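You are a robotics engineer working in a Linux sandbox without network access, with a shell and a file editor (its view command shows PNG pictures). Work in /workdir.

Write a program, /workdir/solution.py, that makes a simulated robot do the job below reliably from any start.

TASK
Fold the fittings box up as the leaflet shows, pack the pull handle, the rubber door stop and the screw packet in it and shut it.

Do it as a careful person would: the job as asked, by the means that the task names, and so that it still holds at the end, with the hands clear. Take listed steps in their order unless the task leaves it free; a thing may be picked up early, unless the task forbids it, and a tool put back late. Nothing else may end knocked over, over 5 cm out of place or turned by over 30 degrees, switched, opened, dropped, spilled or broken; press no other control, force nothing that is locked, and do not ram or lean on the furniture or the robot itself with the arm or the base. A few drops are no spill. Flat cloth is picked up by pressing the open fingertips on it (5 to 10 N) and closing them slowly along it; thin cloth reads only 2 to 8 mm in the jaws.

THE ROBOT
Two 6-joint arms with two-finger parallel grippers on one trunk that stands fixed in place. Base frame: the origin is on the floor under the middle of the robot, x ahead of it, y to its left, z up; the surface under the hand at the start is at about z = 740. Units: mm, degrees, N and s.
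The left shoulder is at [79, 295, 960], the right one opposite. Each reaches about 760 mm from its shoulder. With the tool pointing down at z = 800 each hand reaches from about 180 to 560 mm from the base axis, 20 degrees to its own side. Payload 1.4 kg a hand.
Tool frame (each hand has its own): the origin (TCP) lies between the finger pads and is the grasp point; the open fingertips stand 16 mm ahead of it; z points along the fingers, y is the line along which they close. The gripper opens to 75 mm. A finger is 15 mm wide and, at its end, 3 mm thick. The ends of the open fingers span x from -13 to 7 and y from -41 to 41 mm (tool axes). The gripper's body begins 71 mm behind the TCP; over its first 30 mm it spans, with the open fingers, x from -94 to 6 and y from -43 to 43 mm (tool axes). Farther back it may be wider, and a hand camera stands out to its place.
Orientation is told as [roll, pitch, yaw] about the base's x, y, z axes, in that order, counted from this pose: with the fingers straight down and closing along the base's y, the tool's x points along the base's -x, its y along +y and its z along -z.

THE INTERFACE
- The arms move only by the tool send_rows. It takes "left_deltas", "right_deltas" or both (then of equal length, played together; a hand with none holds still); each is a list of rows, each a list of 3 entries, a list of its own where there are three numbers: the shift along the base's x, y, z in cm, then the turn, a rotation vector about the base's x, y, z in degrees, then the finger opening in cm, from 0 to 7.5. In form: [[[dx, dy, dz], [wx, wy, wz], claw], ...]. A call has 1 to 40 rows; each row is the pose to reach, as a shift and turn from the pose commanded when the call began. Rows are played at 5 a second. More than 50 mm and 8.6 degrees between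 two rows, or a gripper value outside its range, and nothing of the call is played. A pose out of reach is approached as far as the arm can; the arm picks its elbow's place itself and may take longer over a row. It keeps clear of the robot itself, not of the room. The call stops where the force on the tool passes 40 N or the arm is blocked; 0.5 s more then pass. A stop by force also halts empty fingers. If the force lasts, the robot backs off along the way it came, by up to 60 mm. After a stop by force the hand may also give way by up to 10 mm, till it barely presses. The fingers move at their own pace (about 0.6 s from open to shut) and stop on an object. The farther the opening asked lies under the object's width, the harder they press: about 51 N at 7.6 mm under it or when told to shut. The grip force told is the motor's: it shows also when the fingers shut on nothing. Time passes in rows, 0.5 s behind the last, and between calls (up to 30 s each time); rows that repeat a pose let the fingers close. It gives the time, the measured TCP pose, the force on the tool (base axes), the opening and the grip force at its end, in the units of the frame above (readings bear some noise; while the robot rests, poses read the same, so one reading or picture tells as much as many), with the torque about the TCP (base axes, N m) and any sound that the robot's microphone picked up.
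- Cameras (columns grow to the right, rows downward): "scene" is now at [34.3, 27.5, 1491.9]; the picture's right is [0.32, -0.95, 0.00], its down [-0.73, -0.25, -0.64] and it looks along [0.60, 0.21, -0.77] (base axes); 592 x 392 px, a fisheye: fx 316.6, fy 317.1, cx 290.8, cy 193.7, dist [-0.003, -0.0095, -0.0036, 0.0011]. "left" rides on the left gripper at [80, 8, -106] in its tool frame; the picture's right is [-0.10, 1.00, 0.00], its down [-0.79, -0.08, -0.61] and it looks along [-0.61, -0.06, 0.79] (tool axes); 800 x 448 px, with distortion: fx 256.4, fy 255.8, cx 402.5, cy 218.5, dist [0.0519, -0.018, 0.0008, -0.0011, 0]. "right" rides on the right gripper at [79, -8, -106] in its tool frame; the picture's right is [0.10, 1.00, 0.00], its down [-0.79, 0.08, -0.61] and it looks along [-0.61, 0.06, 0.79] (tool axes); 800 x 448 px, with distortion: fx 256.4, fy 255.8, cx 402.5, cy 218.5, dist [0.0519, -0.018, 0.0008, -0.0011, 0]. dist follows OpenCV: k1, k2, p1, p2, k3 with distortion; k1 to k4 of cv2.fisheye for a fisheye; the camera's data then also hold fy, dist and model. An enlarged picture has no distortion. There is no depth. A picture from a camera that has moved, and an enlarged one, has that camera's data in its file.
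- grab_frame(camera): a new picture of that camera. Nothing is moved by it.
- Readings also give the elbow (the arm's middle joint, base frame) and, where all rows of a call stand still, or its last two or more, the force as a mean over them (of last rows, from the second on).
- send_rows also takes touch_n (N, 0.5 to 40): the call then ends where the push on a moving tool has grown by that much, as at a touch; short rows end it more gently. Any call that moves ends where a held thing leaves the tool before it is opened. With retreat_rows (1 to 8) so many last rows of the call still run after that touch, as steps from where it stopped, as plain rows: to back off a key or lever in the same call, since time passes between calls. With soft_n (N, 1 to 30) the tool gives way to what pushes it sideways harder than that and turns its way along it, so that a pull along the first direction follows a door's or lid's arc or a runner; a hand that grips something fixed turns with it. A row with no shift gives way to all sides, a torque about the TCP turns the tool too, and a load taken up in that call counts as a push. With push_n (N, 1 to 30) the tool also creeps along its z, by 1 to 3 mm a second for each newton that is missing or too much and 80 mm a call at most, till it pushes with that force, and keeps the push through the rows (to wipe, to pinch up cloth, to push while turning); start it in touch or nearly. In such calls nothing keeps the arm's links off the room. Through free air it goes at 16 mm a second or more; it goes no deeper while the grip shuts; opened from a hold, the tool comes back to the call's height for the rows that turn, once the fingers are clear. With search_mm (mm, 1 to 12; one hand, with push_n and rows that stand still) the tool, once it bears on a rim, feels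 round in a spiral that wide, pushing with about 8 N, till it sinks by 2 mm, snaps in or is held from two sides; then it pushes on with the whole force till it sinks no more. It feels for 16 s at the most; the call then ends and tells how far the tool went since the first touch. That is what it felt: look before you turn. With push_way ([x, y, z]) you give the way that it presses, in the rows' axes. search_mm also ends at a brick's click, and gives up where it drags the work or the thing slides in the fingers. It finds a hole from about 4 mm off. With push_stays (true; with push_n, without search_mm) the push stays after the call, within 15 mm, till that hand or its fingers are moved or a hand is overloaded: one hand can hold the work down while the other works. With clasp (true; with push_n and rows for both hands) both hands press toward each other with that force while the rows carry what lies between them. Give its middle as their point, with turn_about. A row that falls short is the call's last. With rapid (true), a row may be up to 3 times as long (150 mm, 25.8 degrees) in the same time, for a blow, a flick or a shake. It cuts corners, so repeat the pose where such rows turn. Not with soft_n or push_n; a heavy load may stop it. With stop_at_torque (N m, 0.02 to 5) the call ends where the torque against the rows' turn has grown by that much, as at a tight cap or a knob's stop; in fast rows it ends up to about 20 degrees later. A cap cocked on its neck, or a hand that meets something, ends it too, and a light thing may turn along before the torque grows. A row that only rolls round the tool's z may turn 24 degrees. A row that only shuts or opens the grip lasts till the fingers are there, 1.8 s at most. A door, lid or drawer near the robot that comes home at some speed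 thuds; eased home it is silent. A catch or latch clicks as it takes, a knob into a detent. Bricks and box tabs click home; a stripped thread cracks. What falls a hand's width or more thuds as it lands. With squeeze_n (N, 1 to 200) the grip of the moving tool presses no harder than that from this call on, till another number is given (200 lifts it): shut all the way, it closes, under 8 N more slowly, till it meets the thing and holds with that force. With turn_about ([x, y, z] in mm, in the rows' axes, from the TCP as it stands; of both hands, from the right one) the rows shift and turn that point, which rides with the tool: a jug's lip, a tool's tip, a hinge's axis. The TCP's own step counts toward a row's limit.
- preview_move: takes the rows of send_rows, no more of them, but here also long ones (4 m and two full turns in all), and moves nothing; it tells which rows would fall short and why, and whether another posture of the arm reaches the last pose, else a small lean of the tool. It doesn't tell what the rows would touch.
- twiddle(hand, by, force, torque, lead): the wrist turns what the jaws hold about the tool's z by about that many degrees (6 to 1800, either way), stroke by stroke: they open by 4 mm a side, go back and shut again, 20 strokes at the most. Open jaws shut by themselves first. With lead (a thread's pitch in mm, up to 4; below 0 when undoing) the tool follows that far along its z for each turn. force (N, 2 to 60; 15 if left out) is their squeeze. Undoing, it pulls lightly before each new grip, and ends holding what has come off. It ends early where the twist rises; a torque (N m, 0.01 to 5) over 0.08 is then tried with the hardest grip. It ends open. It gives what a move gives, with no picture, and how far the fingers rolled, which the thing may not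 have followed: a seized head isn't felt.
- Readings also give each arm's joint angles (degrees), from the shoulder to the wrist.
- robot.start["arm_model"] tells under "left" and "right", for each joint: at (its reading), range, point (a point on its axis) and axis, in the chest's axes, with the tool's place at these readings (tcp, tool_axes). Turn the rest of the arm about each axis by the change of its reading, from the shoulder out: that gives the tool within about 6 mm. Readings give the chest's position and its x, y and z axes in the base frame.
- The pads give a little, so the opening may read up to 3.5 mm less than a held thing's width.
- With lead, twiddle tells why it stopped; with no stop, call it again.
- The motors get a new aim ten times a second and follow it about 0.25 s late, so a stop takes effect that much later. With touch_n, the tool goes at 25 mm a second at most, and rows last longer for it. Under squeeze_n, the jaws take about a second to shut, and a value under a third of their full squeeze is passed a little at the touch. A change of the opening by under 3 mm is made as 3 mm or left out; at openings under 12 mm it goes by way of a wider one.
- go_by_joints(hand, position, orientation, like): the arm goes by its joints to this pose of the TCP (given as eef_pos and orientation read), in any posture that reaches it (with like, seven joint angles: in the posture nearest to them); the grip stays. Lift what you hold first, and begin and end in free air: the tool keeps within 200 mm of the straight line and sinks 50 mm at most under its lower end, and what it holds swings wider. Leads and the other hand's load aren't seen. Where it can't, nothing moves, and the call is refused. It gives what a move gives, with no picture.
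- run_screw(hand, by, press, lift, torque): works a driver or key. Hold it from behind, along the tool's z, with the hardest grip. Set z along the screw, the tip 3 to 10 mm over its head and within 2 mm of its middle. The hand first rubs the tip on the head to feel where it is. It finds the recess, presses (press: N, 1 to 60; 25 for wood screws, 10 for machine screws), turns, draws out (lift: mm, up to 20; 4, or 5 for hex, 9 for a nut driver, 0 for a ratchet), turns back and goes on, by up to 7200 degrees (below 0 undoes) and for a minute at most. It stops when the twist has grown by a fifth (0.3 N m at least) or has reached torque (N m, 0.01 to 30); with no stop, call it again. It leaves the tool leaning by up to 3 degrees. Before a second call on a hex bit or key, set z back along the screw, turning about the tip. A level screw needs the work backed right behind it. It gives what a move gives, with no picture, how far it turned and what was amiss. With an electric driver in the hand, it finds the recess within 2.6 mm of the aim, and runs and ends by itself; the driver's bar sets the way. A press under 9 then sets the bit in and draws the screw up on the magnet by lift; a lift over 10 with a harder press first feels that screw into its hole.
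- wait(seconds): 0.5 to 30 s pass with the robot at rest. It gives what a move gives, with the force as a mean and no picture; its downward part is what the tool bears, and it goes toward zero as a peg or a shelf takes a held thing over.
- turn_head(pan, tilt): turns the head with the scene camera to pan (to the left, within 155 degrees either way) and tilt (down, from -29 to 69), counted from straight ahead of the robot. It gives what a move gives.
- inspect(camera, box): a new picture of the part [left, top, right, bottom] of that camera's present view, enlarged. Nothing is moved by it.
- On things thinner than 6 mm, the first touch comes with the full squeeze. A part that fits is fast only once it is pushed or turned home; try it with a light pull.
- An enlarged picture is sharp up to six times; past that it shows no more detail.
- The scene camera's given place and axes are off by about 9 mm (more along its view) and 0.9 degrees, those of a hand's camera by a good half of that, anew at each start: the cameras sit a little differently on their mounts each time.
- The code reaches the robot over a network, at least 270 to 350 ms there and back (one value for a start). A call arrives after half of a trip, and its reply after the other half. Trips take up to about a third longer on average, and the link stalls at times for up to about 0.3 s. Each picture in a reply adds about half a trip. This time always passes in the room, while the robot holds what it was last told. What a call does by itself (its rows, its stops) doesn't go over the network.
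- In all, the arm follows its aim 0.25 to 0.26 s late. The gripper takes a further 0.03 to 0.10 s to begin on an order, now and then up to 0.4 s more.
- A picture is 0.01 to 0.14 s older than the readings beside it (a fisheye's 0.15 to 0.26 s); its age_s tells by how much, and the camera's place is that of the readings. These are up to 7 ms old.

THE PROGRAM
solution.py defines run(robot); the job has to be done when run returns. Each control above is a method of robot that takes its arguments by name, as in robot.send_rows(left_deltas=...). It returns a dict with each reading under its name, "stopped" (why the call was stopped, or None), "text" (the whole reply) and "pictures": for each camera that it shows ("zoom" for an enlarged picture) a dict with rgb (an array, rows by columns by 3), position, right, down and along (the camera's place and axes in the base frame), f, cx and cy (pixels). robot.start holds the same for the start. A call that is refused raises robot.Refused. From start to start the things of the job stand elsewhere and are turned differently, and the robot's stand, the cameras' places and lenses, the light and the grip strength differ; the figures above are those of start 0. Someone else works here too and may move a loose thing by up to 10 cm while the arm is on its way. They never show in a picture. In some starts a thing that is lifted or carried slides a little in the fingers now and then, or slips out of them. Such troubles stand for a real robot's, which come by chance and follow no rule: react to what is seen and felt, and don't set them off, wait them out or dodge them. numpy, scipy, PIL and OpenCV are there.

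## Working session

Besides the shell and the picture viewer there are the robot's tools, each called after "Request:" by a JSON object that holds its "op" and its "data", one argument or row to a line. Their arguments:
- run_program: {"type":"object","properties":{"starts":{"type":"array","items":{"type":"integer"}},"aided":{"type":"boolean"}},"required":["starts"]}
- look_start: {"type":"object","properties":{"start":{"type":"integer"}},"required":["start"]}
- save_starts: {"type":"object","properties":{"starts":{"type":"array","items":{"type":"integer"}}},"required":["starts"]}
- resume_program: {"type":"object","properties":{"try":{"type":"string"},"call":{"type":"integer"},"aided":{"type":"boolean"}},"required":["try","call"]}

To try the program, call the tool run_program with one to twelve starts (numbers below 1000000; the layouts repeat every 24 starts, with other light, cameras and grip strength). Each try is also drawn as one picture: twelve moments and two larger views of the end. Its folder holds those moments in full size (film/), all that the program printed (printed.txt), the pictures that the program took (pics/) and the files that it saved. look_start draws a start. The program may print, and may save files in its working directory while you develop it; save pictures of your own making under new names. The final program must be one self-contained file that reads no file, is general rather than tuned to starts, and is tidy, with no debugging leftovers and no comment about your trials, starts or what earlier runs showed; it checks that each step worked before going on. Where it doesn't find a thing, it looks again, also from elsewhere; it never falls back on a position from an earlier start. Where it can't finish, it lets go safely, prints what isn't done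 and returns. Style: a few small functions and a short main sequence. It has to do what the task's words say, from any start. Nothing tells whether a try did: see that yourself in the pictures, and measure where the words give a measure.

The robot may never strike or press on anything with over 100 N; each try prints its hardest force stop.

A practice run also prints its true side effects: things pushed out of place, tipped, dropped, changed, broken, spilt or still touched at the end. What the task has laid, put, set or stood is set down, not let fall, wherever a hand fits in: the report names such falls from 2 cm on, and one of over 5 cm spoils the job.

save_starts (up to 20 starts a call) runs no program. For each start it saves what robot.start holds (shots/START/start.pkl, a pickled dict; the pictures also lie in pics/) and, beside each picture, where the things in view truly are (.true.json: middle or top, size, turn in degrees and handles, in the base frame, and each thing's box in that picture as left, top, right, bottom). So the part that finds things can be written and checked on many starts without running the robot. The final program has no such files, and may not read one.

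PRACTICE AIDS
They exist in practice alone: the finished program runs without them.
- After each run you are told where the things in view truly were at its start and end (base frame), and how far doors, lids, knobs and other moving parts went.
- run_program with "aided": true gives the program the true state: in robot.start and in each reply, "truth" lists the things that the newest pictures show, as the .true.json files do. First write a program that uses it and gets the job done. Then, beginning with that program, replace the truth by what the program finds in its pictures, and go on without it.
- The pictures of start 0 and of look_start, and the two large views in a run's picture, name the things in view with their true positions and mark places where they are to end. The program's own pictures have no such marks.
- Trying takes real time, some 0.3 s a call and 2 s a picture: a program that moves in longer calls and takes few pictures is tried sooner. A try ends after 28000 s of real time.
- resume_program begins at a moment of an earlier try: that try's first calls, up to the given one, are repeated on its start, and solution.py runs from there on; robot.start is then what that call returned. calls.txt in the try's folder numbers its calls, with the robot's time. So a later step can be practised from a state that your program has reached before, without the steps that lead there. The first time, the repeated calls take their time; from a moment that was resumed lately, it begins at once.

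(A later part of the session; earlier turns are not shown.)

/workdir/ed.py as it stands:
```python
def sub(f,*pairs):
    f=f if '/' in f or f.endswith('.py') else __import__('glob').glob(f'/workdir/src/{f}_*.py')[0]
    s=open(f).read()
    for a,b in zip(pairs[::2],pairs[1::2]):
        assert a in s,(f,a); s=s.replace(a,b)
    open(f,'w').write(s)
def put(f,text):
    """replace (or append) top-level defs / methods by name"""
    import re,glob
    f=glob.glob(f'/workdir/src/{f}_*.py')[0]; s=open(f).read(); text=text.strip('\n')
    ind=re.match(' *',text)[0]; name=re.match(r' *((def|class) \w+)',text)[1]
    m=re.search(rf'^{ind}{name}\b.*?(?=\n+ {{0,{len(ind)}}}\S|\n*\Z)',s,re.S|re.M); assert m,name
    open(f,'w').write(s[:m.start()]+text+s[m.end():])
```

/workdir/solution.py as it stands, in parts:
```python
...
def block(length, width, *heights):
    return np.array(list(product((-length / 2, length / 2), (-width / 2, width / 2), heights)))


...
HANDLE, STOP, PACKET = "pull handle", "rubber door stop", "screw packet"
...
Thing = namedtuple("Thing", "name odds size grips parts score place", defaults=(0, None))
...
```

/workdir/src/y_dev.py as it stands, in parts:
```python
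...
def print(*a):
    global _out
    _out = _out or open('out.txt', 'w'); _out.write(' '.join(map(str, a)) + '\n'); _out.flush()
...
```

Request:
{"op": "resume_program", "data": {
  "try": "130_start331",
  "call": 340,
  "aided": true
}}

```text
start 331: the program ran to its end; ended at 1119 s after 45 calls; force stops 0; side effects: none; picture: runs/132_start331/film.png
truly, at the start (base frame, mm): fittings box middle [281.0, -123.0, 741.0], turned -18.0 degrees; pull handle middle [494.0, 272.0, 750.0], turned 106.0 degrees; fittings box inside top [282.0, -121.0, 743.0], turned -18.0 degrees; rubber door stop middle [229.0, 383.0, 750.0], turned -173.0 degrees; screw packet middle [450.0, -324.0, 750.0], turned 160.0 degrees; fittings box lid middle [342.0, 65.0, 741.0], turned to 0.0 degrees (shut 90.0, open 0.0); fittings box right side middle [401.0, -162.0, 741.0], turned to 0.0 degrees (shut 90.0, open 0.0); fittings box lid flap middle [370.0, 152.0, 741.0], turned to 0.0 degrees (shut 90.0, open 0.0); fittings box right front ear middle [370.0, -259.0, 741.0], turned to -0.0 degrees (shut 90.0, open 0.0); fittings box left lid wing middle [232.0, 103.0, 741.0], turned to 0.0 degrees (shut 90.0, open 0.0); fittings box front wall middle [250.0, -219.0, 741.0], turned to -0.0 degrees (shut 90.0, open 0.0); fittings box wall top middle [242.0, -246.0, 741.0], turned to -0.0 degrees (shut 90.0, open 0.0); fittings box inner wall middle [233.0, -272.0, 741.0], turned to -0.0 degrees (shut 90.0, open 0.0); fittings box back wall middle [312.0, -26.0, 741.0], turned to -0.0 degrees (shut 90.0, open 0.0); fittings box right back ear middle [432.0, -66.0, 741.0], turned to 0.0 degrees (shut 90.0, open 0.0); fittings box right lid wing middle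 [453.0, 32.0, 741.0], turned to 0.0 degrees (shut 90.0, open 0.0)
truly, at the end (base frame, mm): fittings box middle [390.0, -97.0, 741.0], turned -6.0 degrees; pull handle middle [389.0, -52.0, 753.0], turned 174.0 degrees; fittings box inside top [390.0, -95.0, 743.0], turned -6.0 degrees; rubber door stop middle [329.0, -101.0, 753.0], turned -117.0 degrees; screw packet middle [403.0, -117.0, 753.0], turned 173.0 degrees; electric cross screwdriver middle [434.0, 520.0, 899.0], turned -90.0 degrees; way bar (green end pushed in: it drives in; red: o middle [429.0, 520.0, 848.0], slid to 5.0 (shut -5.0, open 5.0); hanger screw middle [320.0, 503.0, 762.0], turned 0.0 degrees; hanger screw middle [320.0, 528.0, 762.0], turned 0.0 degrees; hanger screw middle [320.0, 553.0, 762.0], turned 0.0 degrees; screw block middle [320.0, 540.0, 750.0], turned -90.0 degrees; electric cross screwdriver shaft middle [435.0, 520.0, 795.0], turned to -0.0 degrees (shut 0.0, open 360.0); tool block middle [435.0, 520.0, 775.0], turned -90.0 degrees; hub cap middle [250.0, 655.0, 745.0], turned 0.0 degrees; hub cap middle [250.0, 710.0, 745.0], turned 0.0 degrees; fittings box wall top middle [383.0, -170.0, 791.0], turned to 87.6 degrees (shut 90.0, open 0.0)
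truly, parts that move: fittings box lid turns from 90 (shut) to 0 (open) degrees: 0 at the start, -0.4 to 95.1 on the way, 95.1 at the end; fittings box right side turns from 90 (shut) to 0 (open) degrees: 0 at the start, 0 to 137.3 on the way, 89.7 at the end; fittings box lid flap turns from 90 (shut) to 0 (open) degrees: 0 at the start, 0 to 110.7 on the way, 84.6 at the end; fittings box right front ear turns from 90 (shut) to 0 (open) degrees: -0 at the start, -5.8 to 138.5 on the way, 89.6 at the end; fittings box left lid wing turns from 90 (shut) to 0 (open) degrees: 0 at the start, 0 to 170.9 on the way, 88.5 at the end; fittings box front wall turns from 90 (shut) to 0 (open) degrees: -0 at the start, -0.1 to 90.6 on the way, 89.4 at the end; fittings box wall top turns from 90 (shut) to 0 (open) degrees: -0 at the start, -0.1 to 96 on the way, 87.6 at the end; fittings box inner wall turns from 90 (shut) to 0 (open) degrees: -0 at the start, -0 to 111.1 on the way, 91.5 at the end
```

```bash
cd /workdir; grep -hE "found|near|PICK|CHECKPOINT|FAIL|NOTE" runs/132_start331/out.txt | cut -c1-200; cat final.sh; ./final.sh; wc -l solution.py; diff solution.py dev/final_h.py; awk 'length>121' solution.py | wc -l
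```

```text
   found 370 pull [384,-41,177] 0.95/0.50 e13 rubb [327,-92,0] 0.88/0.51 e10 scre1 [490,-416,0] 0.69/0.40 e22
   near 0.76 [ 3. -3.  0.]
   near 0.82 [ 3. -3.  1.]
PICK 378 scre c29 p12 g39
   found 387 scre [401,-104,174] 0.86/0.39 e12
CHECKPOINT pack 387 t=1022
CHECKPOINT shut 410 t=1106
#!/bin/sh
cd /workdir; python3 - <<'P'
import glob,re
parts=[open(f).read().strip('\n') for f in sorted(glob.glob('src/[a-x]_*.py'))]
s='\n\n\n'.join(parts)+'\n'
s=re.sub(r'^ *peek\(.*\)\n','',s,flags=re.M)
open('solution.py','w').write(s)
P
python3 -m py_compile solution.py; wc -l solution.py; grep -n "peek\|print(\|open(\|truth" solution.py
1758 solution.py
1757:        print(f"Not done from '{step.__name__}' on: {trouble}")
1758 solution.py
6c6
< from collections import Counter, namedtuple
---
> from collections import namedtuple
232d231
<     Thing(PACKET, 0.9, (60, 40, 20), {0: 40, 90: 60}, [(block(60, 40, 0, 20), 1), (block(60, 40, 20), -1)]),  # in glare
321,330d319
< def outline(camera, thing, place):
<     """The sides of a thing's parts in a picture, each with its sign; one that opposite parts share does not show."""
<     signs = Counter()
<     for corners, sign in thing.parts:
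<         hull = cv2.convexHull(np.float32(project(camera, laid_at(place, corners))))[:, 0]
<         for start, end in zip(hull, np.roll(hull, -1, 0)):
<             signs[(*start, *(end - start))] += sign
<     return [(*np.reshape(side, (2, 2)), sign) for side, sign in signs.items() if sign]
< 
< 
335,343c324,333
<     size = (2 * reach + 1,) * 2
<     match, weight = np.zeros(size, np.float32), 1e-6
<     for start, side, sign in outline(camera, thing, place):
<         way = round(np.degrees(np.arctan2(sign * side[0], -sign * side[1])) / 15) % 24
<         steps = max(1, int(np.hypot(*side)**0.5))
<         spots = [(start + side * (k + 0.5) / steps).tolist() for k in range(steps)]
<         match += abs(sum(cv2.getRectSubPix(edges[way], size, spot) for spot in spots))**power
<         weight += steps**power
<     return thing.odds * (match / weight)**(1 / power)
---
>     size, matches, weights = (2 * reach + 1,) * 2, [], []
>     for corners, sign in thing.parts:
>         hull = cv2.convexHull(np.float32(project(camera, laid_at(place, corners))))[:, 0]
>         for start, side in zip(hull, np.roll(hull, -1, 0) - hull):
>             way = round(np.degrees(np.arctan2(sign * side[0], -sign * side[1])) / 15) % 24
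>             steps = max(1, int(np.hypot(*side)**0.5))
>             spots = [(start + side * (k + 0.5) / steps).tolist() for k in range(steps)]
>             matches.append(abs(sum(cv2.getRectSubPix(edges[way], size, spot) for spot in spots))**power)
>             weights.append(steps**power)
>     return thing.odds * (sum(matches) / sum(weights))**(1 / power)
525d514
<         ways = [way for way in WAYS_TO_LIE if way.size == thing.size]
528,529c517
<             match = np.max([outline_match(moved, edges, way, thing.place, reach) for way in ways], 0)
<             _, score, _, peak = cv2.minMaxLoc(match)
---
>             _, score, _, peak = cv2.minMaxLoc(outline_match(moved, edges, thing, thing.place, reach))
1073c1061
<         return min(1, 0.5 + 0.8 * self.read(self.free.astype(float), girth(thing, 40)).mean())
---
>         return min(1, 0.5 + 0.8 * self.read(self.free.astype(float), girth(thing, 28)).mean())
7
```

```bash
cd /workdir; python3 - <<'E'
from ed import *
sub('a','''    Thing(PACKET, 0.9, (60, 40, 20), {0: 40, 90: 60}, [(block(60, 40, 0, 20), 1), (block(60, 40, 20), -1)]),  # in glare
''','''    Thing(PACKET, 0.9, (60, 40, 20), {0: 40, 90: 60},  # under a lamp its top shines white
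          [(block(60, 40, 0, 20), 1), (block(60, 40, 20), -1)]),
''')
E
./final.sh; awk 'length>121{print FILENAME": "length": "$0}' solution.py; cp solution.py dev/final_i.py; rm -rf dev/src_i; cp -r src dev/src_i; python3 -c "import solution; print(len(solution.WAYS_TO_LIE))"
```

```text
1759 solution.py
1758:        print(f"Not done from '{step.__name__}' on: {trouble}")
solution.py: 122:             if len(here) and name.split()[0] in ("place", shot["name"]) and self.spread[index[0], index[0]] > 2 * SURE**2:
solution.py: 124:         deltas = {hand + "_deltas": [self.delta(hand, self.command[hand], row[hand]) for row in batch] for hand in batch[0]}
solution.py: 127:     rig.move({hand: [key(), key([*at[:2], max(55, at[2])]), key(path[0] + 55 * Z, 170, (0, 29), 0, 0), key(path[0] + 12 * Z)]})
solution.py: 123:         score, place, mirror = max((*Belief((0, 0, 0), m).search_box(rig.overview, range(-90, 90, 5)), m) for m in (1, -1))
solution.py: 123: LOCKED = {"front": 90, "top": 80, "inner": 100, "near side": 90, "far side": 90, "near front ear": 90, "far front ear": 90}
solution.py: 124: TUCKED = [{"back": back, "lid": slope - back, "flap": 268 - slope} for back in (80, 85, 90) for slope in range(160, 185, 2)]
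solution.py: 123:     against_prop(rig, (60, 118, 20, 0, 1.2), (59, 103 + further, 10, 0.5, 1.5), (59, 92 + further, 21 + further, 1.5, 1.7))
10
```

Request:
{"op": "run_program", "data": {
  "starts": [341,342,343,344,345,346,347,348,349,350,351,352]
}}

```text
start 341: the program ran to its end; ended at 1066 s after 361 calls; force stops 0; side effects: none; picture: runs/133_start341/film.png
truly, at the start (base frame, mm): fittings box middle [455.0, -45.0, 741.0], turned -22.0 degrees; pull handle middle [651.0, 240.0, 750.0], turned 128.0 degrees; fittings box inside top [456.0, -44.0, 743.0], turned -22.0 degrees; rubber door stop middle [505.0, 334.0, 750.0], turned 179.0 degrees; screw packet middle [641.0, -370.0, 750.0], turned 121.0 degrees; fittings box left front ear middle [300.0, -92.0, 741.0], turned to -0.0 degrees (shut 90.0, open 0.0); fittings box wall top middle [406.0, -165.0, 741.0], turned to -0.0 degrees (shut 90.0, open 0.0); fittings box front wall middle [417.0, -139.0, 741.0], turned to -0.0 degrees (shut 90.0, open 0.0); fittings box inner wall middle [396.0, -190.0, 741.0], turned to -0.0 degrees (shut 90.0, open 0.0); fittings box left side middle [338.0, 3.0, 741.0], turned to 0.0 degrees (shut 90.0, open 0.0); fittings box left back ear middle [377.0, 96.0, 741.0], turned to 0.0 degrees (shut 90.0, open 0.0); fittings box left lid wing middle [424.0, 184.0, 741.0], turned to 0.0 degrees (shut 90.0, open 0.0); fittings box right front ear middle [533.0, -188.0, 741.0], turned to -0.0 degrees (shut 90.0, open 0.0); fittings box back wall middle [494.0, 48.0, 741.0], turned to -0.0 degrees (shut 90.0, open 0.0); fittings box lid middle [530.0, 137.0, 741.0], turned to 0.0 degrees (shut 90.0, open 0.0); fittings box right side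 middle [572.0, -93.0, 741.0], turned to 0.0 degrees (shut 90.0, open 0.0)
truly, at the end (base frame, mm): fittings box middle [384.0, -87.0, 741.0], turned -2.0 degrees; rubber door stop middle [328.0, -94.0, 753.0], turned -166.0 degrees; screw packet middle [401.0, -104.0, 753.0], turned 177.0 degrees; hanger screw middle [470.0, 478.0, 762.0], turned 0.0 degrees; hanger screw middle [470.0, 453.0, 762.0], turned 0.0 degrees; hanger screw middle [470.0, 503.0, 762.0], turned 0.0 degrees; screw block middle [470.0, 490.0, 750.0], turned -90.0 degrees; electric cross screwdriver middle [584.0, 470.0, 899.0], turned -90.0 degrees; way bar (green end pushed in: it drives in; red: o middle [579.0, 470.0, 848.0], slid to 5.0 (shut -5.0, open 5.0); nylon wheel middle [400.0, 730.0, 745.0], turned -90.0 degrees; fittings box wall top middle [382.0, -161.0, 791.0], turned to 87.9 degrees (shut 90.0, open 0.0); fittings box front wall middle [382.0, -164.0, 766.0], turned to 89.4 degrees (shut 90.0, open 0.0); electric cross screwdriver shaft middle [585.0, 470.0, 795.0], turned to -0.0 degrees (shut 0.0, open 360.0); fittings box inner wall middle [382.0, -157.0, 767.0], turned to 91.2 degrees (shut 90.0, open 0.0); fittings box lid flap middle [382.0, -154.0, 765.0], turned to 88.0 degrees (shut 90.0, open 0.0); tool block middle [585.0, 470.0, 775.0], turned -90.0 degrees
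truly, parts that move: fittings box left front ear turns from 90 (shut) to 0 (open) degrees: -0 at the start, -3.5 to 137.7 on the way, 89.6 at the end; fittings box wall top turns from 90 (shut) to 0 (open) degrees: -0 at the start, -0 to 97.5 on the way, 87.9 at the end; fittings box front wall turns from 90 (shut) to 0 (open) degrees: -0 at the start, -0.1 to 90.5 on the way, 89.4 at the end; fittings box inner wall turns from 90 (shut) to 0 (open) degrees: -0 at the start, -0 to 108.8 on the way, 91.2 at the end; fittings box left side turns from 90 (shut) to 0 (open) degrees: 0 at the start, 0 to 136.6 on the way, 89.4 at the end; fittings box left back ear turns from 90 (shut) to 0 (open) degrees: 0 at the start, -3.5 to 164.1 on the way, 89.8 at the end; fittings box left lid wing turns from 90 (shut) to 0 (open) degrees: 0 at the start, 0 to 166 on the way, 89.2 at the end; fittings box right front ear turns from 90 (shut) to 0 (open) degrees: -0 at the start, -4.7 to 140.5 on the way, 89.6 at the end

start 342: the program ran to its end; ended at 1015 s after 355 calls; force stops 0; side effects: none; picture: runs/133_start342/film.png
truly, at the start (base frame, mm): fittings box middle [443.0, -149.0, 741.0], turned -4.0 degrees; pull handle middle [544.0, 216.0, 750.0], turned -77.0 degrees; fittings box inside top [443.0, -147.0, 743.0], turned -4.0 degrees; rubber door stop middle [256.0, 159.0, 750.0], turned -69.0 degrees; screw packet middle [472.0, -443.0, 750.0], turned -23.0 degrees; fittings box left front ear middle [310.0, -242.0, 741.0], turned to -0.0 degrees (shut 90.0, open 0.0); fittings box left side middle [317.0, -140.0, 741.0], turned to 0.0 degrees (shut 90.0, open 0.0); fittings box front wall middle [436.0, -250.0, 741.0], turned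 to -0.0 degrees (shut 90.0, open 0.0); fittings box wall top middle [434.0, -278.0, 741.0], turned to -0.0 degrees (shut 90.0, open 0.0); fittings box inner wall middle [432.0, -305.0, 741.0], turned to -0.0 degrees (shut 90.0, open 0.0); fittings box left lid wing middle [342.0, 59.0, 741.0], turned to 0.0 degrees (shut 90.0, open 0.0); fittings box left back ear middle [325.0, -40.0, 741.0], turned to 0.0 degrees (shut 90.0, open 0.0); fittings box lid middle [457.0, 48.0, 741.0], turned to 0.0 degrees (shut 90.0, open 0.0); fittings box back wall middle [450.0, -48.0, 741.0], turned to -0.0 degrees (shut 90.0, open 0.0); fittings box right front ear middle [562.0, -260.0, 741.0], turned to -0.0 degrees (shut 90.0, open 0.0); fittings box lid flap middle [464.0, 139.0, 741.0], turned to 0.0 degrees (shut 90.0, open 0.0)
truly, at the end (base frame, mm): fittings box middle [406.0, -125.0, 741.0], turned -3.0 degrees; rubber door stop middle [348.0, -130.0, 753.0], turned -13.0 degrees; electric cross screwdriver middle [484.0, 420.0, 899.0], turned -90.0 degrees; hanger screw middle [370.0, 478.0, 762.0], turned 0.0 degrees; hanger screw middle [370.0, 453.0, 762.0], turned 0.0 degrees; hanger screw middle [370.0, 428.0, 762.0], turned 0.0 degrees; hanger screw middle [370.0, 403.0, 762.0], turned 0.0 degrees; screw block middle [370.0, 440.0, 750.0], turned -90.0 degrees; way bar (green end pushed in: it drives in; red: o middle [479.0, 420.0, 848.0], slid to 5.0 (shut -5.0, open 5.0); electric cross screwdriver shaft middle [485.0, 420.0, 795.0], turned to -0.0 degrees (shut 0.0, open 360.0); nylon wheel middle [300.0, 680.0, 745.0], turned -90.0 degrees; tool block middle [485.0, 420.0, 775.0], turned -90.0 degrees; fittings box wall top middle [401.0, -198.0, 791.0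], turned to 88.1 degrees (shut 90.0, open 0.0); nylon wheel middle [300.0, 755.0, 745.0], turned -90.0 degrees; fittings box front wall middle [401.0, -201.0, 766.0], turned to 89.4 degrees (shut 90.0, open 0.0); fittings box inner wall middle [402.0, -194.0, 767.0], turned to 91.0 degrees (shut 90.0, open 0.0)
truly, parts that move: fittings box left front ear turns from 90 (shut) to 0 (open) degrees: -0 at the start, -7 to 138.5 on the way, 89.6 at the end; fittings box left side turns from 90 (shut) to 0 (open) degrees: 0 at the start, 0 to 138.2 on the way, 89.5 at the end; fittings box front wall turns from 90 (shut) to 0 (open) degrees: -0 at the start, -0.1 to 90.5 on the way, 89.4 at the end; fittings box wall top turns from 90 (shut) to 0 (open) degrees: -0 at the start, -0.2 to 97.8 on the way, 88.1 at the end; fittings box inner wall turns from 90 (shut) to 0 (open) degrees: -0 at the start, -0 to 102.1 on the way, 91 at the end; fittings box left lid wing turns from 90 (shut) to 0 (open) degrees: 0 at the start, 0 to 168 on the way, 89.3 at the end; fittings box left back ear turns from 90 (shut) to 0 (open) degrees: 0 at the start, -7 to 165 on the way, 90 at the end; fittings box lid turns from 90 (shut) to 0 (open) degrees: 0 at the start, -0.1 to 92.6 on the way, 92.6 at the end

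start 343: the program ran to its end; ended at 1061 s after 360 calls; force stops 0; side effects: none; picture: runs/133_start343/film.png
truly, at the start (base frame, mm): fittings box middle [442.0, -135.0, 741.0], turned 19.0 degrees; pull handle middle [642.0, 202.0, 750.0], turned 2.0 degrees; fittings box inside top [441.0, -134.0, 743.0], turned 19.0 degrees; rubber door stop middle [462.0, 342.0, 750.0], turned -117.0 degrees; screw packet middle [674.0, -352.0, 750.0], turned -164.0 degrees; fittings box left side middle [322.0, -176.0, 741.0], turned to 0.0 degrees (shut 90.0, open 0.0); fittings box left back ear middle [290.0, -81.0, 741.0], turned to 0.0 degrees (shut 90.0, open 0.0); fittings box lid flap middle [348.0, 138.0, 741.0], turned to 0.0 degrees (shut 90.0, open 0.0); fittings box lid middle [378.0, 51.0, 741.0], turned to -0.0 degrees (shut 90.0, open 0.0); fittings box left front ear middle [356.0, -273.0, 741.0], turned to -0.0 degrees (shut 90.0, open 0.0); fittings box left lid wing middle [267.0, 16.0, 741.0], turned to 0.0 degrees (shut 90.0, open 0.0); fittings box back wall middle [409.0, -40.0, 741.0], turned to -0.0 degrees (shut 90.0, open 0.0); fittings box right lid wing middle [486.0, 92.0, 741.0], turned to 0.0 degrees (shut 90.0, open 0.0); fittings box front wall middle [475.0, -231.0, 741.0], turned to -0.0 degrees (shut 90.0, open 0.0); fittings box wall top middle [484.0, -258.0, 741.0], turned to -0.0 degrees (shut 90.0, open 0.0); fittings box inner wall middle [493.0, -283.0, 741.0], turned to -0.0 degrees (shut 90.0, open 0.0)
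truly, at the end (base frame, mm): fittings box middle [399.0, -102.0, 741.0], turned -1.0 degrees; rubber door stop middle [342.0, -112.0, 753.0], turned -120.0 degrees; hanger screw middle [470.0, 478.0, 762.0], turned 0.0 degrees; hanger screw middle [470.0, 453.0, 762.0], turned 0.0 degrees; hanger screw middle [470.0, 503.0, 762.0], turned 0.0 degrees; hanger screw middle [470.0, 528.0, 762.0], turned 0.0 degrees; screw block middle [470.0, 490.0, 750.0], turned -90.0 degrees; electric cross screwdriver middle [584.0, 470.0, 899.0], turned -90.0 degrees; way bar (green end pushed in: it drives in; red: o middle [579.0, 470.0, 848.0], slid to 5.0 (shut -5.0, open 5.0); fittings box wall top middle [398.0, -176.0, 791.0], turned to 88.8 degrees (shut 90.0, open 0.0); nylon wheel middle [400.0, 730.0, 745.0], turned -90.0 degrees; fittings box front wall middle [398.0, -179.0, 766.0], turned to 89.4 degrees (shut 90.0, open 0.0); fittings box inner wall middle [398.0, -172.0, 767.0], turned to 90.4 degrees (shut 90.0, open 0.0); electric cross screwdriver shaft middle [585.0, 470.0, 795.0], turned to -0.0 degrees (shut 0.0, open 360.0); fittings box lid flap middle [398.0, -168.0, 764.0], turned to 87.5 degrees (shut 90.0, open 0.0); tool block middle [585.0, 470.0, 775.0], turned -90.0 degrees
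truly, parts that move: fittings box left side turns from 90 (shut) to 0 (open) degrees: 0 at the start, 0 to 139.3 on the way, 89.5 at the end; fittings box left back ear turns from 90 (shut) to 0 (open) degrees: 0 at the start, -9.6 to 165.4 on the way, 89.8 at the end; fittings box lid flap turns from 90 (shut) to 0 (open) degrees: 0 at the start, 0 to 112.2 on the way, 87.5 at the end; fittings box lid turns from 90 (shut) to 0 (open) degrees: -0 at the start, -0 to 92.7 on the way, 92.7 at the end; fittings box left front ear turns from 90 (shut) to 0 (open) degrees: -0 at the start, -9.6 to 139.5 on the way, 89.6 at the end; fittings box left lid wing turns from 90 (shut) to 0 (open) degrees: 0 at the start, 0 to 167 on the way, 88.4 at the end; fittings box back wall turns from 90 (shut) to 0 (open) degrees: -0 at the start, -0 to 90.5 on the way, 90.3 at the end; fittings box right lid wing turns from 90 (shut) to 0 (open) degrees: 0 at the start, 0 to 169.4 on the way, 90.9 at the end

start 344: the program ran to its end; ended at 1008 s after 346 calls; force stops 0; side effects: none; picture: runs/133_start344/film.png
truly, at the start (base frame, mm): fittings box middle [398.0, -134.0, 741.0], turned -16.0 degrees; pull handle middle [604.0, 216.0, 750.0], turned 54.0 degrees; fittings box inside top [398.0, -132.0, 743.0], turned -16.0 degrees; rubber door stop middle [358.0, 370.0, 750.0], turned -144.0 degrees; screw packet middle [543.0, -359.0, 750.0], turned -170.0 degrees; electric cross screwdriver middle [534.0, 470.0, 899.0], turned -90.0 degrees; hanger screw middle [420.0, 503.0, 762.0], turned 0.0 degrees; hanger screw middle [420.0, 478.0, 762.0], turned 0.0 degrees; hanger screw middle [420.0, 528.0, 762.0], turned 0.0 degrees; hanger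 screw middle [420.0, 453.0, 762.0], turned 0.0 degrees; screw block middle [420.0, 490.0, 750.0], turned -90.0 degrees; way bar (green end pushed in: it drives in; red: o middle [529.0, 470.0, 848.0], slid to 5.0 (shut -5.0, open 5.0); hub cap middle [350.0, 605.0, 745.0], turned 0.0 degrees; electric cross screwdriver shaft middle [535.0, 470.0, 795.0], turned to -0.0 degrees (shut 0.0, open 360.0); hub cap middle [350.0, 660.0, 745.0], turned 0.0 degrees; fittings box left side middle [276.0, -99.0, 741.0], turned to 0.0 degrees (shut 90.0, open 0.0)
truly, at the end (base frame, mm): fittings box middle [406.0, -87.0, 741.0], turned -2.0 degrees; rubber door stop middle [349.0, -96.0, 753.0], turned -146.0 degrees; hanger screw middle [420.0, 453.0, 762.0], turned 0.0 degrees; hanger screw middle [420.0, 478.0, 762.0], turned 0.0 degrees; hanger screw middle [420.0, 503.0, 762.0], turned 0.0 degrees; hanger screw middle [420.0, 528.0, 762.0], turned 0.0 degrees; hub cap middle [350.0, 605.0, 745.0], turned 0.0 degrees; screw block middle [420.0, 490.0, 750.0], turned -90.0 degrees; electric cross screwdriver middle [534.0, 470.0, 899.0], turned -90.0 degrees; tool block middle [535.0, 470.0, 775.0], turned -90.0 degrees; fittings box wall top middle [403.0, -161.0, 791.0], turned to 88.2 degrees (shut 90.0, open 0.0); fittings box front wall middle [403.0, -164.0, 766.0], turned to 89.4 degrees (shut 90.0, open 0.0); fittings box inner wall middle [403.0, -157.0, 767.0], turned to 91.0 degrees (shut 90.0, open 0.0); fittings box lid flap middle [403.0, -154.0, 765.0], turned to 87.8 degrees (shut 90.0, open 0.0); nylon wheel middle [350.0, 805.0, 745.0], turned -90.0 degrees
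truly, parts that move: way bar (green end pushed in: it drives in; red: o slides from -5 (shut) to 5 (open) mm: 5 at the start, 5 to 5 on the way, 5 at the end; electric cross screwdriver shaft turns from 0 (shut) to 360 (open) degrees: -0 at the start, -0 to -0 on the way, -0 at the end; fittings box left side turns from 90 (shut) to 0 (open) degrees: 0 at the start, 0 to 139.3 on the way, 89.4 at the end; fittings box inner wall turns from 90 (shut) to 0 (open) degrees: -0 at the start, -0.1 to 109.7 on the way, 91 at the end; fittings box wall top turns from 90 (shut) to 0 (open) degrees: -0 at the start, -0.2 to 96.3 on the way, 88.2 at the end; fittings box left front ear turns from 90 (shut) to 0 (open) degrees: -0 at the start, -9.3 to 140 on the way, 89.6 at the end; fittings box front wall turns from 90 (shut) to 0 (open) degrees: -0 at the start, -0.1 to 91.2 on the way, 89.4 at the end; fittings box left lid wing turns from 90 (shut) to 0 (open) degrees: 0 at the start, 0 to 169.1 on the way, 88.9 at the end

start 345: the program ran to its end; ended at 1060 s after 364 calls; force stops 0; side effects: none; picture: runs/133_start345/film.png
truly, at the start (base frame, mm): fittings box middle [441.0, -26.0, 741.0], turned 14.0 degrees; pull handle middle [314.0, 316.0, 750.0], turned 60.0 degrees; fittings box inside top [440.0, -24.0, 743.0], turned 14.0 degrees; rubber door stop middle [454.0, 457.0, 750.0], turned -16.0 degrees; screw packet middle [500.0, -251.0, 750.0], turned 124.0 degrees; fittings box left side middle [318.0, -57.0, 741.0], turned to 0.0 degrees (shut 90.0, open 0.0); fittings box left front ear middle [344.0, -156.0, 741.0], turned to -0.0 degrees (shut 90.0, open 0.0); fittings box left back ear middle [294.0, 41.0, 741.0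], turned to 0.0 degrees (shut 90.0, open 0.0); fittings box front wall middle [466.0, -124.0, 741.0], turned to -0.0 degrees (shut 90.0, open 0.0); fittings box lid flap middle [370.0, 254.0, 741.0], turned to 0.0 degrees (shut 90.0, open 0.0); fittings box wall top middle [472.0, -151.0, 741.0], turned to -0.0 degrees (shut 90.0, open 0.0); fittings box lid middle [392.0, 165.0, 741.0], turned to 0.0 degrees (shut 90.0, open 0.0); fittings box back wall middle [416.0, 72.0, 741.0], turned to -0.0 degrees (shut 90.0, open 0.0); fittings box left lid wing middle [279.0, 140.0, 741.0], turned to 0.0 degrees (shut 90.0, open 0.0); fittings box inner wall middle [479.0, -178.0, 741.0], turned to -0.0 degrees (shut 90.0, open 0.0); fittings box right lid wing middle [503.0, 197.0, 741.0], turned to 0.0 degrees (shut 90.0, open 0.0)
truly, at the end (base frame, mm): fittings box middle [388.0, -81.0, 741.0], turned 0.0 degrees; rubber door stop middle [325.0, -92.0, 753.0], turned -1.0 degrees; hanger screw middle [420.0, 553.0, 762.0], turned 0.0 degrees; hanger screw middle [420.0, 578.0, 762.0], turned 0.0 degrees; hanger screw middle [420.0, 603.0, 762.0], turned 0.0 degrees; screw block middle [420.0, 590.0, 750.0], turned -90.0 degrees; electric cross screwdriver middle [534.0, 570.0, 899.0], turned -90.0 degrees; hanger screw middle [420.0, 628.0, 762.0], turned 0.0 degrees; way bar (green end pushed in: it drives in; red: o middle [529.0, 570.0, 848.0], slid to 5.0 (shut -5.0, open 5.0); electric cross screwdriver shaft middle [535.0, 570.0, 795.0], turned to -0.0 degrees (shut 0.0, open 360.0); tool block middle [535.0, 570.0, 775.0], turned -90.0 degrees; fittings box wall top middle [387.0, -155.0, 791.0], turned to 88.5 degrees (shut 90.0, open 0.0); fittings box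 front wall middle [387.0, -158.0, 766.0], turned to 89.4 degrees (shut 90.0, open 0.0); fittings box inner wall middle [387.0, -151.0, 767.0], turned to 90.6 degrees (shut 90.0, open 0.0); fittings box lid flap middle [387.0, -147.0, 764.0], turned to 87.6 degrees (shut 90.0, open 0.0)
truly, parts that move: fittings box left side turns from 90 (shut) to 0 (open) degrees: 0 at the start, 0 to 137 on the way, 89.5 at the end; fittings box left front ear turns from 90 (shut) to 0 (open) degrees: -0 at the start, -4.6 to 139.1 on the way, 89.6 at the end; fittings box left back ear turns from 90 (shut) to 0 (open) degrees: 0 at the start, -4.6 to 163.3 on the way, 89.6 at the end; fittings box front wall turns from 90 (shut) to 0 (open) degrees: -0 at the start, -0.1 to 90.5 on the way, 89.4 at the end; fittings box lid flap turns from 90 (shut) to 0 (open) degrees: 0 at the start, 0 to 114.3 on the way, 87.6 at the end; fittings box wall top turns from 90 (shut) to 0 (open) degrees: -0 at the start, -0.1 to 97.2 on the way, 88.5 at the end; fittings box lid turns from 90 (shut) to 0 (open) degrees: 0 at the start, -0.1 to 92.6 on the way, 92.6 at the end; fittings box back wall turns from 90 (shut) to 0 (open) degrees: -0 at the start, -0 to 90.5 on the way, 90.1 at the end

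start 346: the program ran to its end; ended at 702 s after 238 calls; force stops 0; side effects: none; picture: runs/133_start346/film.png
truly, at the start (base frame, mm): fittings box middle [383.0, -77.0, 741.0], turned -162.0 degrees; pull handle middle [435.0, 369.0, 750.0], turned -20.0 degrees; fittings box inside top [384.0, -78.0, 743.0], turned -162.0 degrees; rubber door stop middle [229.0, 414.0, 750.0], turned 108.0 degrees; screw packet middle [755.0, -298.0, 750.0], turned 87.0 degrees; fittings box inner wall middle [336.0, 73.0, 741.0], turned to -0.0 degrees (shut 90.0, open 0.0); fittings box right side middle [263.0, -115.0, 741.0], turned to 0.0 degrees (shut 90.0, open 0.0); fittings box wall top middle [344.0, 46.0, 741.0], turned to -0.0 degrees (shut 90.0, open 0.0); fittings box right back ear middle [294.0, -211.0, 741.0], turned to 0.0 degrees (shut 90.0, open 0.0); fittings box front wall middle [352.0, 20.0, 741.0], turned to -0.0 degrees (shut 90.0, open 0.0); fittings box back wall middle [414.0, -173.0, 741.0], turned to -0.0 degrees (shut 90.0, open 0.0); fittings box left front ear middle [472.0, 59.0, 741.0], turned to -0.0 degrees (shut 90.0, open 0.0); fittings box right front ear middle [232.0, -17.0, 741.0], turned to -0.0 degrees (shut 90.0, open 0.0); fittings box right lid wing middle [334.0, -303.0, 741.0], turned to 0.0 degrees (shut 90.0, open 0.0); fittings box lid middle [443.0, -265.0, 741.0], turned to 0.0 degrees (shut 90.0, open 0.0); fittings box left side middle [503.0, -38.0, 741.0], turned to 0.0 degrees (shut 90.0, open 0.0)
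truly, at the end (base frame, mm): fittings box middle [399.0, 87.0, 742.0], turned -179.0 degrees; pull handle middle [435.0, 369.0, 750.0], turned -20.0 degrees; fittings box inside top [399.0, 86.0, 743.0], turned -179.0 degrees; rubber door stop middle [229.0, 414.0, 750.0], turned 108.0 degrees; screw packet middle [755.0, -298.0, 750.0], turned 87.0 degrees; electric cross screwdriver middle [484.0, 520.0, 899.0], turned -90.0 degrees; screw block middle [370.0, 540.0, 750.0], turned -90.0 degrees; tool block middle [485.0, 520.0, 775.0], turned -90.0 degrees; fittings box wall top middle [397.0, 194.0, 784.0], turned to 36.8 degrees (shut 90.0, open 0.0); fittings box right front ear middle [319.0, 165.0, 771.0], turned to 78.4 degrees (shut 90.0, open 0.0); fittings box inner wall middle [397.0, 171.0, 797.0], turned to 67.7 degrees (shut 90.0, open 0.0); nylon wheel middle [300.0, 780.0, 745.0], turned -90.0 degrees; fittings box lid flap middle [405.0, -201.0, 742.0], turned to 0.0 degrees (shut 90.0, open 0.0); fittings box front wall middle [397.0, 179.0, 761.0], turned to 52.8 degrees (shut 90.0, open 0.0); fittings box right lid wing middle [287.0, -115.0, 742.0], turned to 0.0 degrees (shut 90.0, open 0.0)
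truly, parts that move: fittings box inner wall turns from 90 (shut) to 0 (open) degrees: -0 at the start, -0 to 121.5 on the way, 67.7 at the end; fittings box right side turns from 90 (shut) to 0 (open) degrees: 0 at the start, 0 to 137.8 on the way, 77.9 at the end; fittings box wall top turns from 90 (shut) to 0 (open) degrees: -0 at the start, -0 to 75.1 on the way, 36.8 at the end; fittings box right back ear turns from 90 (shut) to 0 (open) degrees: 0 at the start, -5.8 to 163.7 on the way, 88.5 at the end; fittings box front wall turns from 90 (shut) to 0 (open) degrees: -0 at the start, -0.1 to 92.6 on the way, 52.8 at the end; fittings box back wall turns from 90 (shut) to 0 (open) degrees: -0 at the start, -0 to 0.1 on the way, 0.1 at the end; fittings box left front ear turns from 90 (shut) to 0 (open) degrees: -0 at the start, -0.6 to 139.9 on the way, 80.2 at the end; fittings box right front ear turns from 90 (shut) to 0 (open) degrees: -0 at the start, -5.8 to 137.7 on the way, 78.4 at the end
Not done from 'fold_front' on: the front wall's tabs are not in their slots

start 347: the program ran to its end; ended at 1117 s after 371 calls; force stops 0; side effects: none; picture: runs/133_start347/film.png
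truly, at the start (base frame, mm): fittings box middle [296.0, 37.0, 741.0], turned 13.0 degrees; pull handle middle [593.0, 356.0, 750.0], turned -10.0 degrees; fittings box inside top [296.0, 38.0, 743.0], turned 13.0 degrees; rubber door stop middle [417.0, 352.0, 750.0], turned -99.0 degrees; screw packet middle [410.0, -292.0, 750.0], turned 19.0 degrees; electric cross screwdriver middle [434.0, 520.0, 899.0], turned -90.0 degrees; hanger screw middle [320.0, 578.0, 762.0], turned 0.0 degrees; hanger screw middle [320.0, 553.0, 762.0], turned 0.0 degrees; hanger screw middle [320.0, 528.0, 762.0], turned 0.0 degrees; way bar (green end pushed in: it drives in; red: o middle [429.0, 520.0, 848.0], slid to 5.0 (shut -5.0, open 5.0); hanger screw middle [320.0, 503.0, 762.0], turned 0.0 degrees; screw block middle [320.0, 540.0, 750.0], turned -90.0 degrees; fittings box front wall middle [319.0, -62.0, 741.0], turned to -0.0 degrees (shut 90.0, open 0.0); hub cap middle [250.0, 655.0, 745.0], turned 0.0 degrees; fittings box wall top middle [326.0, -89.0, 741.0], turned to -0.0 degrees (shut 90.0, open 0.0); fittings box left front ear middle [197.0, -92.0, 741.0], turned to -0.0 degrees (shut 90.0, open 0.0)
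truly, at the end (base frame, mm): fittings box middle [389.0, -85.0, 741.0], turned 0.0 degrees; rubber door stop middle [327.0, -92.0, 753.0], turned -115.0 degrees; electric cross screwdriver middle [434.0, 520.0, 899.0], turned -90.0 degrees; hanger screw middle [320.0, 503.0, 762.0], turned 0.0 degrees; hanger screw middle [320.0, 528.0, 762.0], turned 0.0 degrees; way bar (green end pushed in: it drives in; red: o middle [429.0, 520.0, 848.0], slid to 5.0 (shut -5.0, open 5.0); screw block middle [320.0, 540.0, 750.0], turned -90.0 degrees; electric cross screwdriver shaft middle [435.0, 520.0, 795.0], turned to -0.0 degrees (shut 0.0, open 360.0); hub cap middle [250.0, 655.0, 745.0], turned 0.0 degrees; tool block middle [435.0, 520.0, 775.0], turned -90.0 degrees; fittings box wall top middle [389.0, -159.0, 791.0], turned to 87.7 degrees (shut 90.0, open 0.0); fittings box front wall middle [389.0, -162.0, 766.0], turned to 89.4 degrees (shut 90.0, open 0.0); fittings box inner wall middle [389.0, -155.0, 767.0], turned to 91.5 degrees (shut 90.0, open 0.0); fittings box lid flap middle [389.0, -151.0, 765.0], turned to 87.9 degrees (shut 90.0, open 0.0)
truly, parts that move: way bar (green end pushed in: it drives in; red: o slides from -5 (shut) to 5 (open) mm: 5 at the start, 5 to 5 on the way, 5 at the end; fittings box front wall turns from 90 (shut) to 0 (open) degrees: -0 at the start, -0.1 to 90.5 on the way, 89.4 at the end; fittings box wall top turns from 90 (shut) to 0 (open) degrees: -0 at the start, -0 to 97.7 on the way, 87.7 at the end; fittings box left front ear turns from 90 (shut) to 0 (open) degrees: -0 at the start, -9.6 to 141.1 on the way, 89.6 at the end; fittings box lid flap turns from 90 (shut) to 0 (open) degrees: 0 at the start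, 0 to 113.7 on the way, 87.9 at the end; electric cross screwdriver shaft turns from 0 (shut) to 360 (open) degrees: -0 at the start, -0 to -0 on the way, -0 at the end; fittings box lid turns from 90 (shut) to 0 (open) degrees: 0 at the start, 0 to 92.3 on the way, 92.3 at the end; fittings box right lid wing turns from 90 (shut) to 0 (open) degrees: 0 at the start, 0 to 172 on the way, 91.5 at the end

start 348: the program ran to its end; ended at 973 s after 335 calls; force stops 0; side effects: none; picture: runs/133_start348/film.png
truly, at the start (base frame, mm): fittings box middle [447.0, -42.0, 741.0], turned 2.0 degrees; pull handle middle [635.0, 328.0, 750.0], turned 116.0 degrees; fittings box inside top [447.0, -41.0, 743.0], turned 2.0 degrees; rubber door stop middle [421.0, 350.0, 750.0], turned -3.0 degrees; screw packet middle [433.0, -299.0, 750.0], turned 149.0 degrees; fittings box left lid wing middle [324.0, 153.0, 741.0], turned to 0.0 degrees (shut 90.0, open 0.0); fittings box lid flap middle [436.0, 246.0, 741.0], turned to 0.0 degrees (shut 90.0, open 0.0); fittings box lid middle [440.0, 155.0, 741.0], turned to 0.0 degrees (shut 90.0, open 0.0); fittings box left back ear middle [317.0, 54.0, 741.0], turned to 0.0 degrees (shut 90.0, open 0.0); fittings box back wall middle [443.0, 59.0, 741.0], turned to -0.0 degrees (shut 90.0, open 0.0); fittings box right lid wing middle [555.0, 162.0, 741.0], turned to 0.0 degrees (shut 90.0, open 0.0); electric cross screwdriver middle [534.0, 520.0, 899.0], turned -90.0 degrees; fittings box left front ear middle [325.0, -149.0, 741.0], turned to -0.0 degrees (shut 90.0, open 0.0); hanger screw middle [420.0, 503.0, 762.0], turned 0.0 degrees; fittings box inner wall middle [453.0, -199.0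, 741.0], turned to -0.0 degrees (shut 90.0, open 0.0); way bar (green end pushed in: it drives in; red: o middle [529.0, 520.0, 848.0], slid to 5.0 (shut -5.0, open 5.0)
truly, at the end (base frame, mm): fittings box middle [402.0, -97.0, 741.0], turned -2.0 degrees; rubber door stop middle [341.0, -101.0, 753.0], turned -19.0 degrees; hanger screw middle [420.0, 503.0, 762.0], turned 0.0 degrees; hanger screw middle [420.0, 528.0, 762.0], turned 0.0 degrees; hanger screw middle [420.0, 553.0, 762.0], turned 0.0 degrees; electric cross screwdriver middle [534.0, 520.0, 899.0], turned -90.0 degrees; hanger screw middle [420.0, 578.0, 762.0], turned 0.0 degrees; screw block middle [420.0, 540.0, 750.0], turned -90.0 degrees; way bar (green end pushed in: it drives in; red: o middle [529.0, 520.0, 848.0], slid to 5.0 (shut -5.0, open 5.0); tool block middle [535.0, 520.0, 775.0], turned -90.0 degrees; fittings box wall top middle [399.0, -170.0, 791.0], turned to 88.2 degrees (shut 90.0, open 0.0); fittings box front wall middle [399.0, -174.0, 766.0], turned to 89.4 degrees (shut 90.0, open 0.0); nylon wheel middle [350.0, 780.0, 745.0], turned -90.0 degrees; fittings box inner wall middle [399.0, -167.0, 767.0], turned to 91.0 degrees (shut 90.0, open 0.0); fittings box lid flap middle [399.0, -163.0, 765.0], turned to 87.9 degrees (shut 90.0, open 0.0)
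truly, parts that move: fittings box left lid wing turns from 90 (shut) to 0 (open) degrees: 0 at the start, 0 to 170 on the way, 88.6 at the end; fittings box lid flap turns from 90 (shut) to 0 (open) degrees: 0 at the start, 0 to 112.1 on the way, 87.9 at the end; fittings box lid turns from 90 (shut) to 0 (open) degrees: 0 at the start, 0 to 92.3 on the way, 92.3 at the end; fittings box left back ear turns from 90 (shut) to 0 (open) degrees: 0 at the start, -6.6 to 163.7 on the way, 90 at the end; fittings box back wall turns from 90 (shut) to 0 (open) degrees: -0 at the start, -0 to 90.5 on the way, 90 at the end; fittings box right lid wing turns from 90 (shut) to 0 (open) degrees: 0 at the start, 0 to 167.8 on the way, 88 at the end; fittings box left front ear turns from 90 (shut) to 0 (open) degrees: -0 at the start, -6.6 to 139 on the way, 89.6 at the end; fittings box inner wall turns from 90 (shut) to 0 (open) degrees: -0 at the start, -0 to 108.5 on the way, 91 at the end

start 349: the program ran to its end; ended at 1002 s after 349 calls; force stops 1, the hardest at 40 N; side effects: none; picture: runs/133_start349/film.png
truly, at the start (base frame, mm): fittings box middle [411.0, -31.0, 741.0], turned 157.0 degrees; pull handle middle [513.0, 295.0, 750.0], turned 158.0 degrees; fittings box inside top [410.0, -32.0, 743.0], turned 157.0 degrees; rubber door stop middle [498.0, 194.0, 750.0], turned 140.0 degrees; screw packet middle [404.0, -429.0, 750.0], turned 107.0 degrees; fittings box right front ear middle [335.0, 113.0, 741.0], turned to -0.0 degrees (shut 90.0, open 0.0); fittings box back wall middle [371.0, -124.0, 741.0], turned to -0.0 degrees (shut 90.0, open 0.0); fittings box right back ear middle [255.0, -74.0, 741.0], turned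 to 0.0 degrees (shut 90.0, open 0.0); fittings box right side middle [295.0, 19.0, 741.0], turned to 0.0 degrees (shut 90.0, open 0.0); fittings box lid middle [333.0, -212.0, 741.0], turned to 0.0 degrees (shut 90.0, open 0.0); fittings box right lid wing middle [226.0, -170.0, 741.0], turned to 0.0 degrees (shut 90.0, open 0.0); fittings box front wall middle [451.0, 62.0, 741.0], turned to -0.0 degrees (shut 90.0, open 0.0); fittings box wall top middle [462.0, 88.0, 741.0], turned to -0.0 degrees (shut 90.0, open 0.0); fittings box inner wall middle [472.0, 113.0, 741.0], turned to -0.0 degrees (shut 90.0, open 0.0); fittings box left back ear middle [487.0, -173.0, 741.0], turned to 0.0 degrees (shut 90.0, open 0.0); fittings box lid flap middle [297.0, -296.0, 741.0], turned to 0.0 degrees (shut 90.0, open 0.0)
truly, at the end (base frame, mm): fittings box middle [399.0, 76.0, 741.0], turned -178.0 degrees; pull handle middle [398.0, 40.0, 753.0], turned -177.0 degrees; rubber door stop middle [340.0, 94.0, 753.0], turned 173.0 degrees; hub cap middle [300.0, 555.0, 745.0], turned 0.0 degrees; hanger screw middle [370.0, 478.0, 762.0], turned 0.0 degrees; hanger screw middle [370.0, 453.0, 762.0], turned 0.0 degrees; hanger screw middle [370.0, 428.0, 762.0], turned 0.0 degrees; electric cross screwdriver middle [484.0, 420.0, 899.0], turned -90.0 degrees; hanger screw middle [370.0, 403.0, 762.0], turned 0.0 degrees; screw block middle [370.0, 440.0, 750.0], turned -90.0 degrees; nylon wheel middle [300.0, 680.0, 745.0], turned -90.0 degrees; electric cross screwdriver shaft middle [485.0, 420.0, 795.0], turned to -0.0 degrees (shut 0.0, open 360.0); tool block middle [485.0, 420.0, 775.0], turned -90.0 degrees; nylon wheel middle [300.0, 755.0, 745.0], turned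 -90.0 degrees; fittings box wall top middle [396.0, 150.0, 791.0], turned to 88.2 degrees (shut 90.0, open 0.0); fittings box front wall middle [395.0, 153.0, 766.0], turned to 89.4 degrees (shut 90.0, open 0.0)
truly, parts that move: fittings box right front ear turns from 90 (shut) to 0 (open) degrees: -0 at the start, -7.5 to 139.1 on the way, 89.6 at the end; fittings box back wall turns from 90 (shut) to 0 (open) degrees: -0 at the start, -0 to 90.5 on the way, 88.5 at the end; fittings box right back ear turns from 90 (shut) to 0 (open) degrees: 0 at the start, -7.4 to 163.6 on the way, 89.7 at the end; fittings box right side turns from 90 (shut) to 0 (open) degrees: 0 at the start, 0 to 138.2 on the way, 89.6 at the end; fittings box lid turns from 90 (shut) to 0 (open) degrees: 0 at the start, -0.2 to 94.1 on the way, 94.1 at the end; fittings box right lid wing turns from 90 (shut) to 0 (open) degrees: 0 at the start, 0 to 171.4 on the way, 88.6 at the end; fittings box front wall turns from 90 (shut) to 0 (open) degrees: -0 at the start, -0.1 to 90.5 on the way, 89.4 at the end; fittings box wall top turns from 90 (shut) to 0 (open) degrees: -0 at the start, -0.3 to 97.7 on the way, 88.2 at the end

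start 350: the program ran to its end; ended at 940 s after 322 calls; force stops 0; side effects: none; picture: runs/133_start350/film.png
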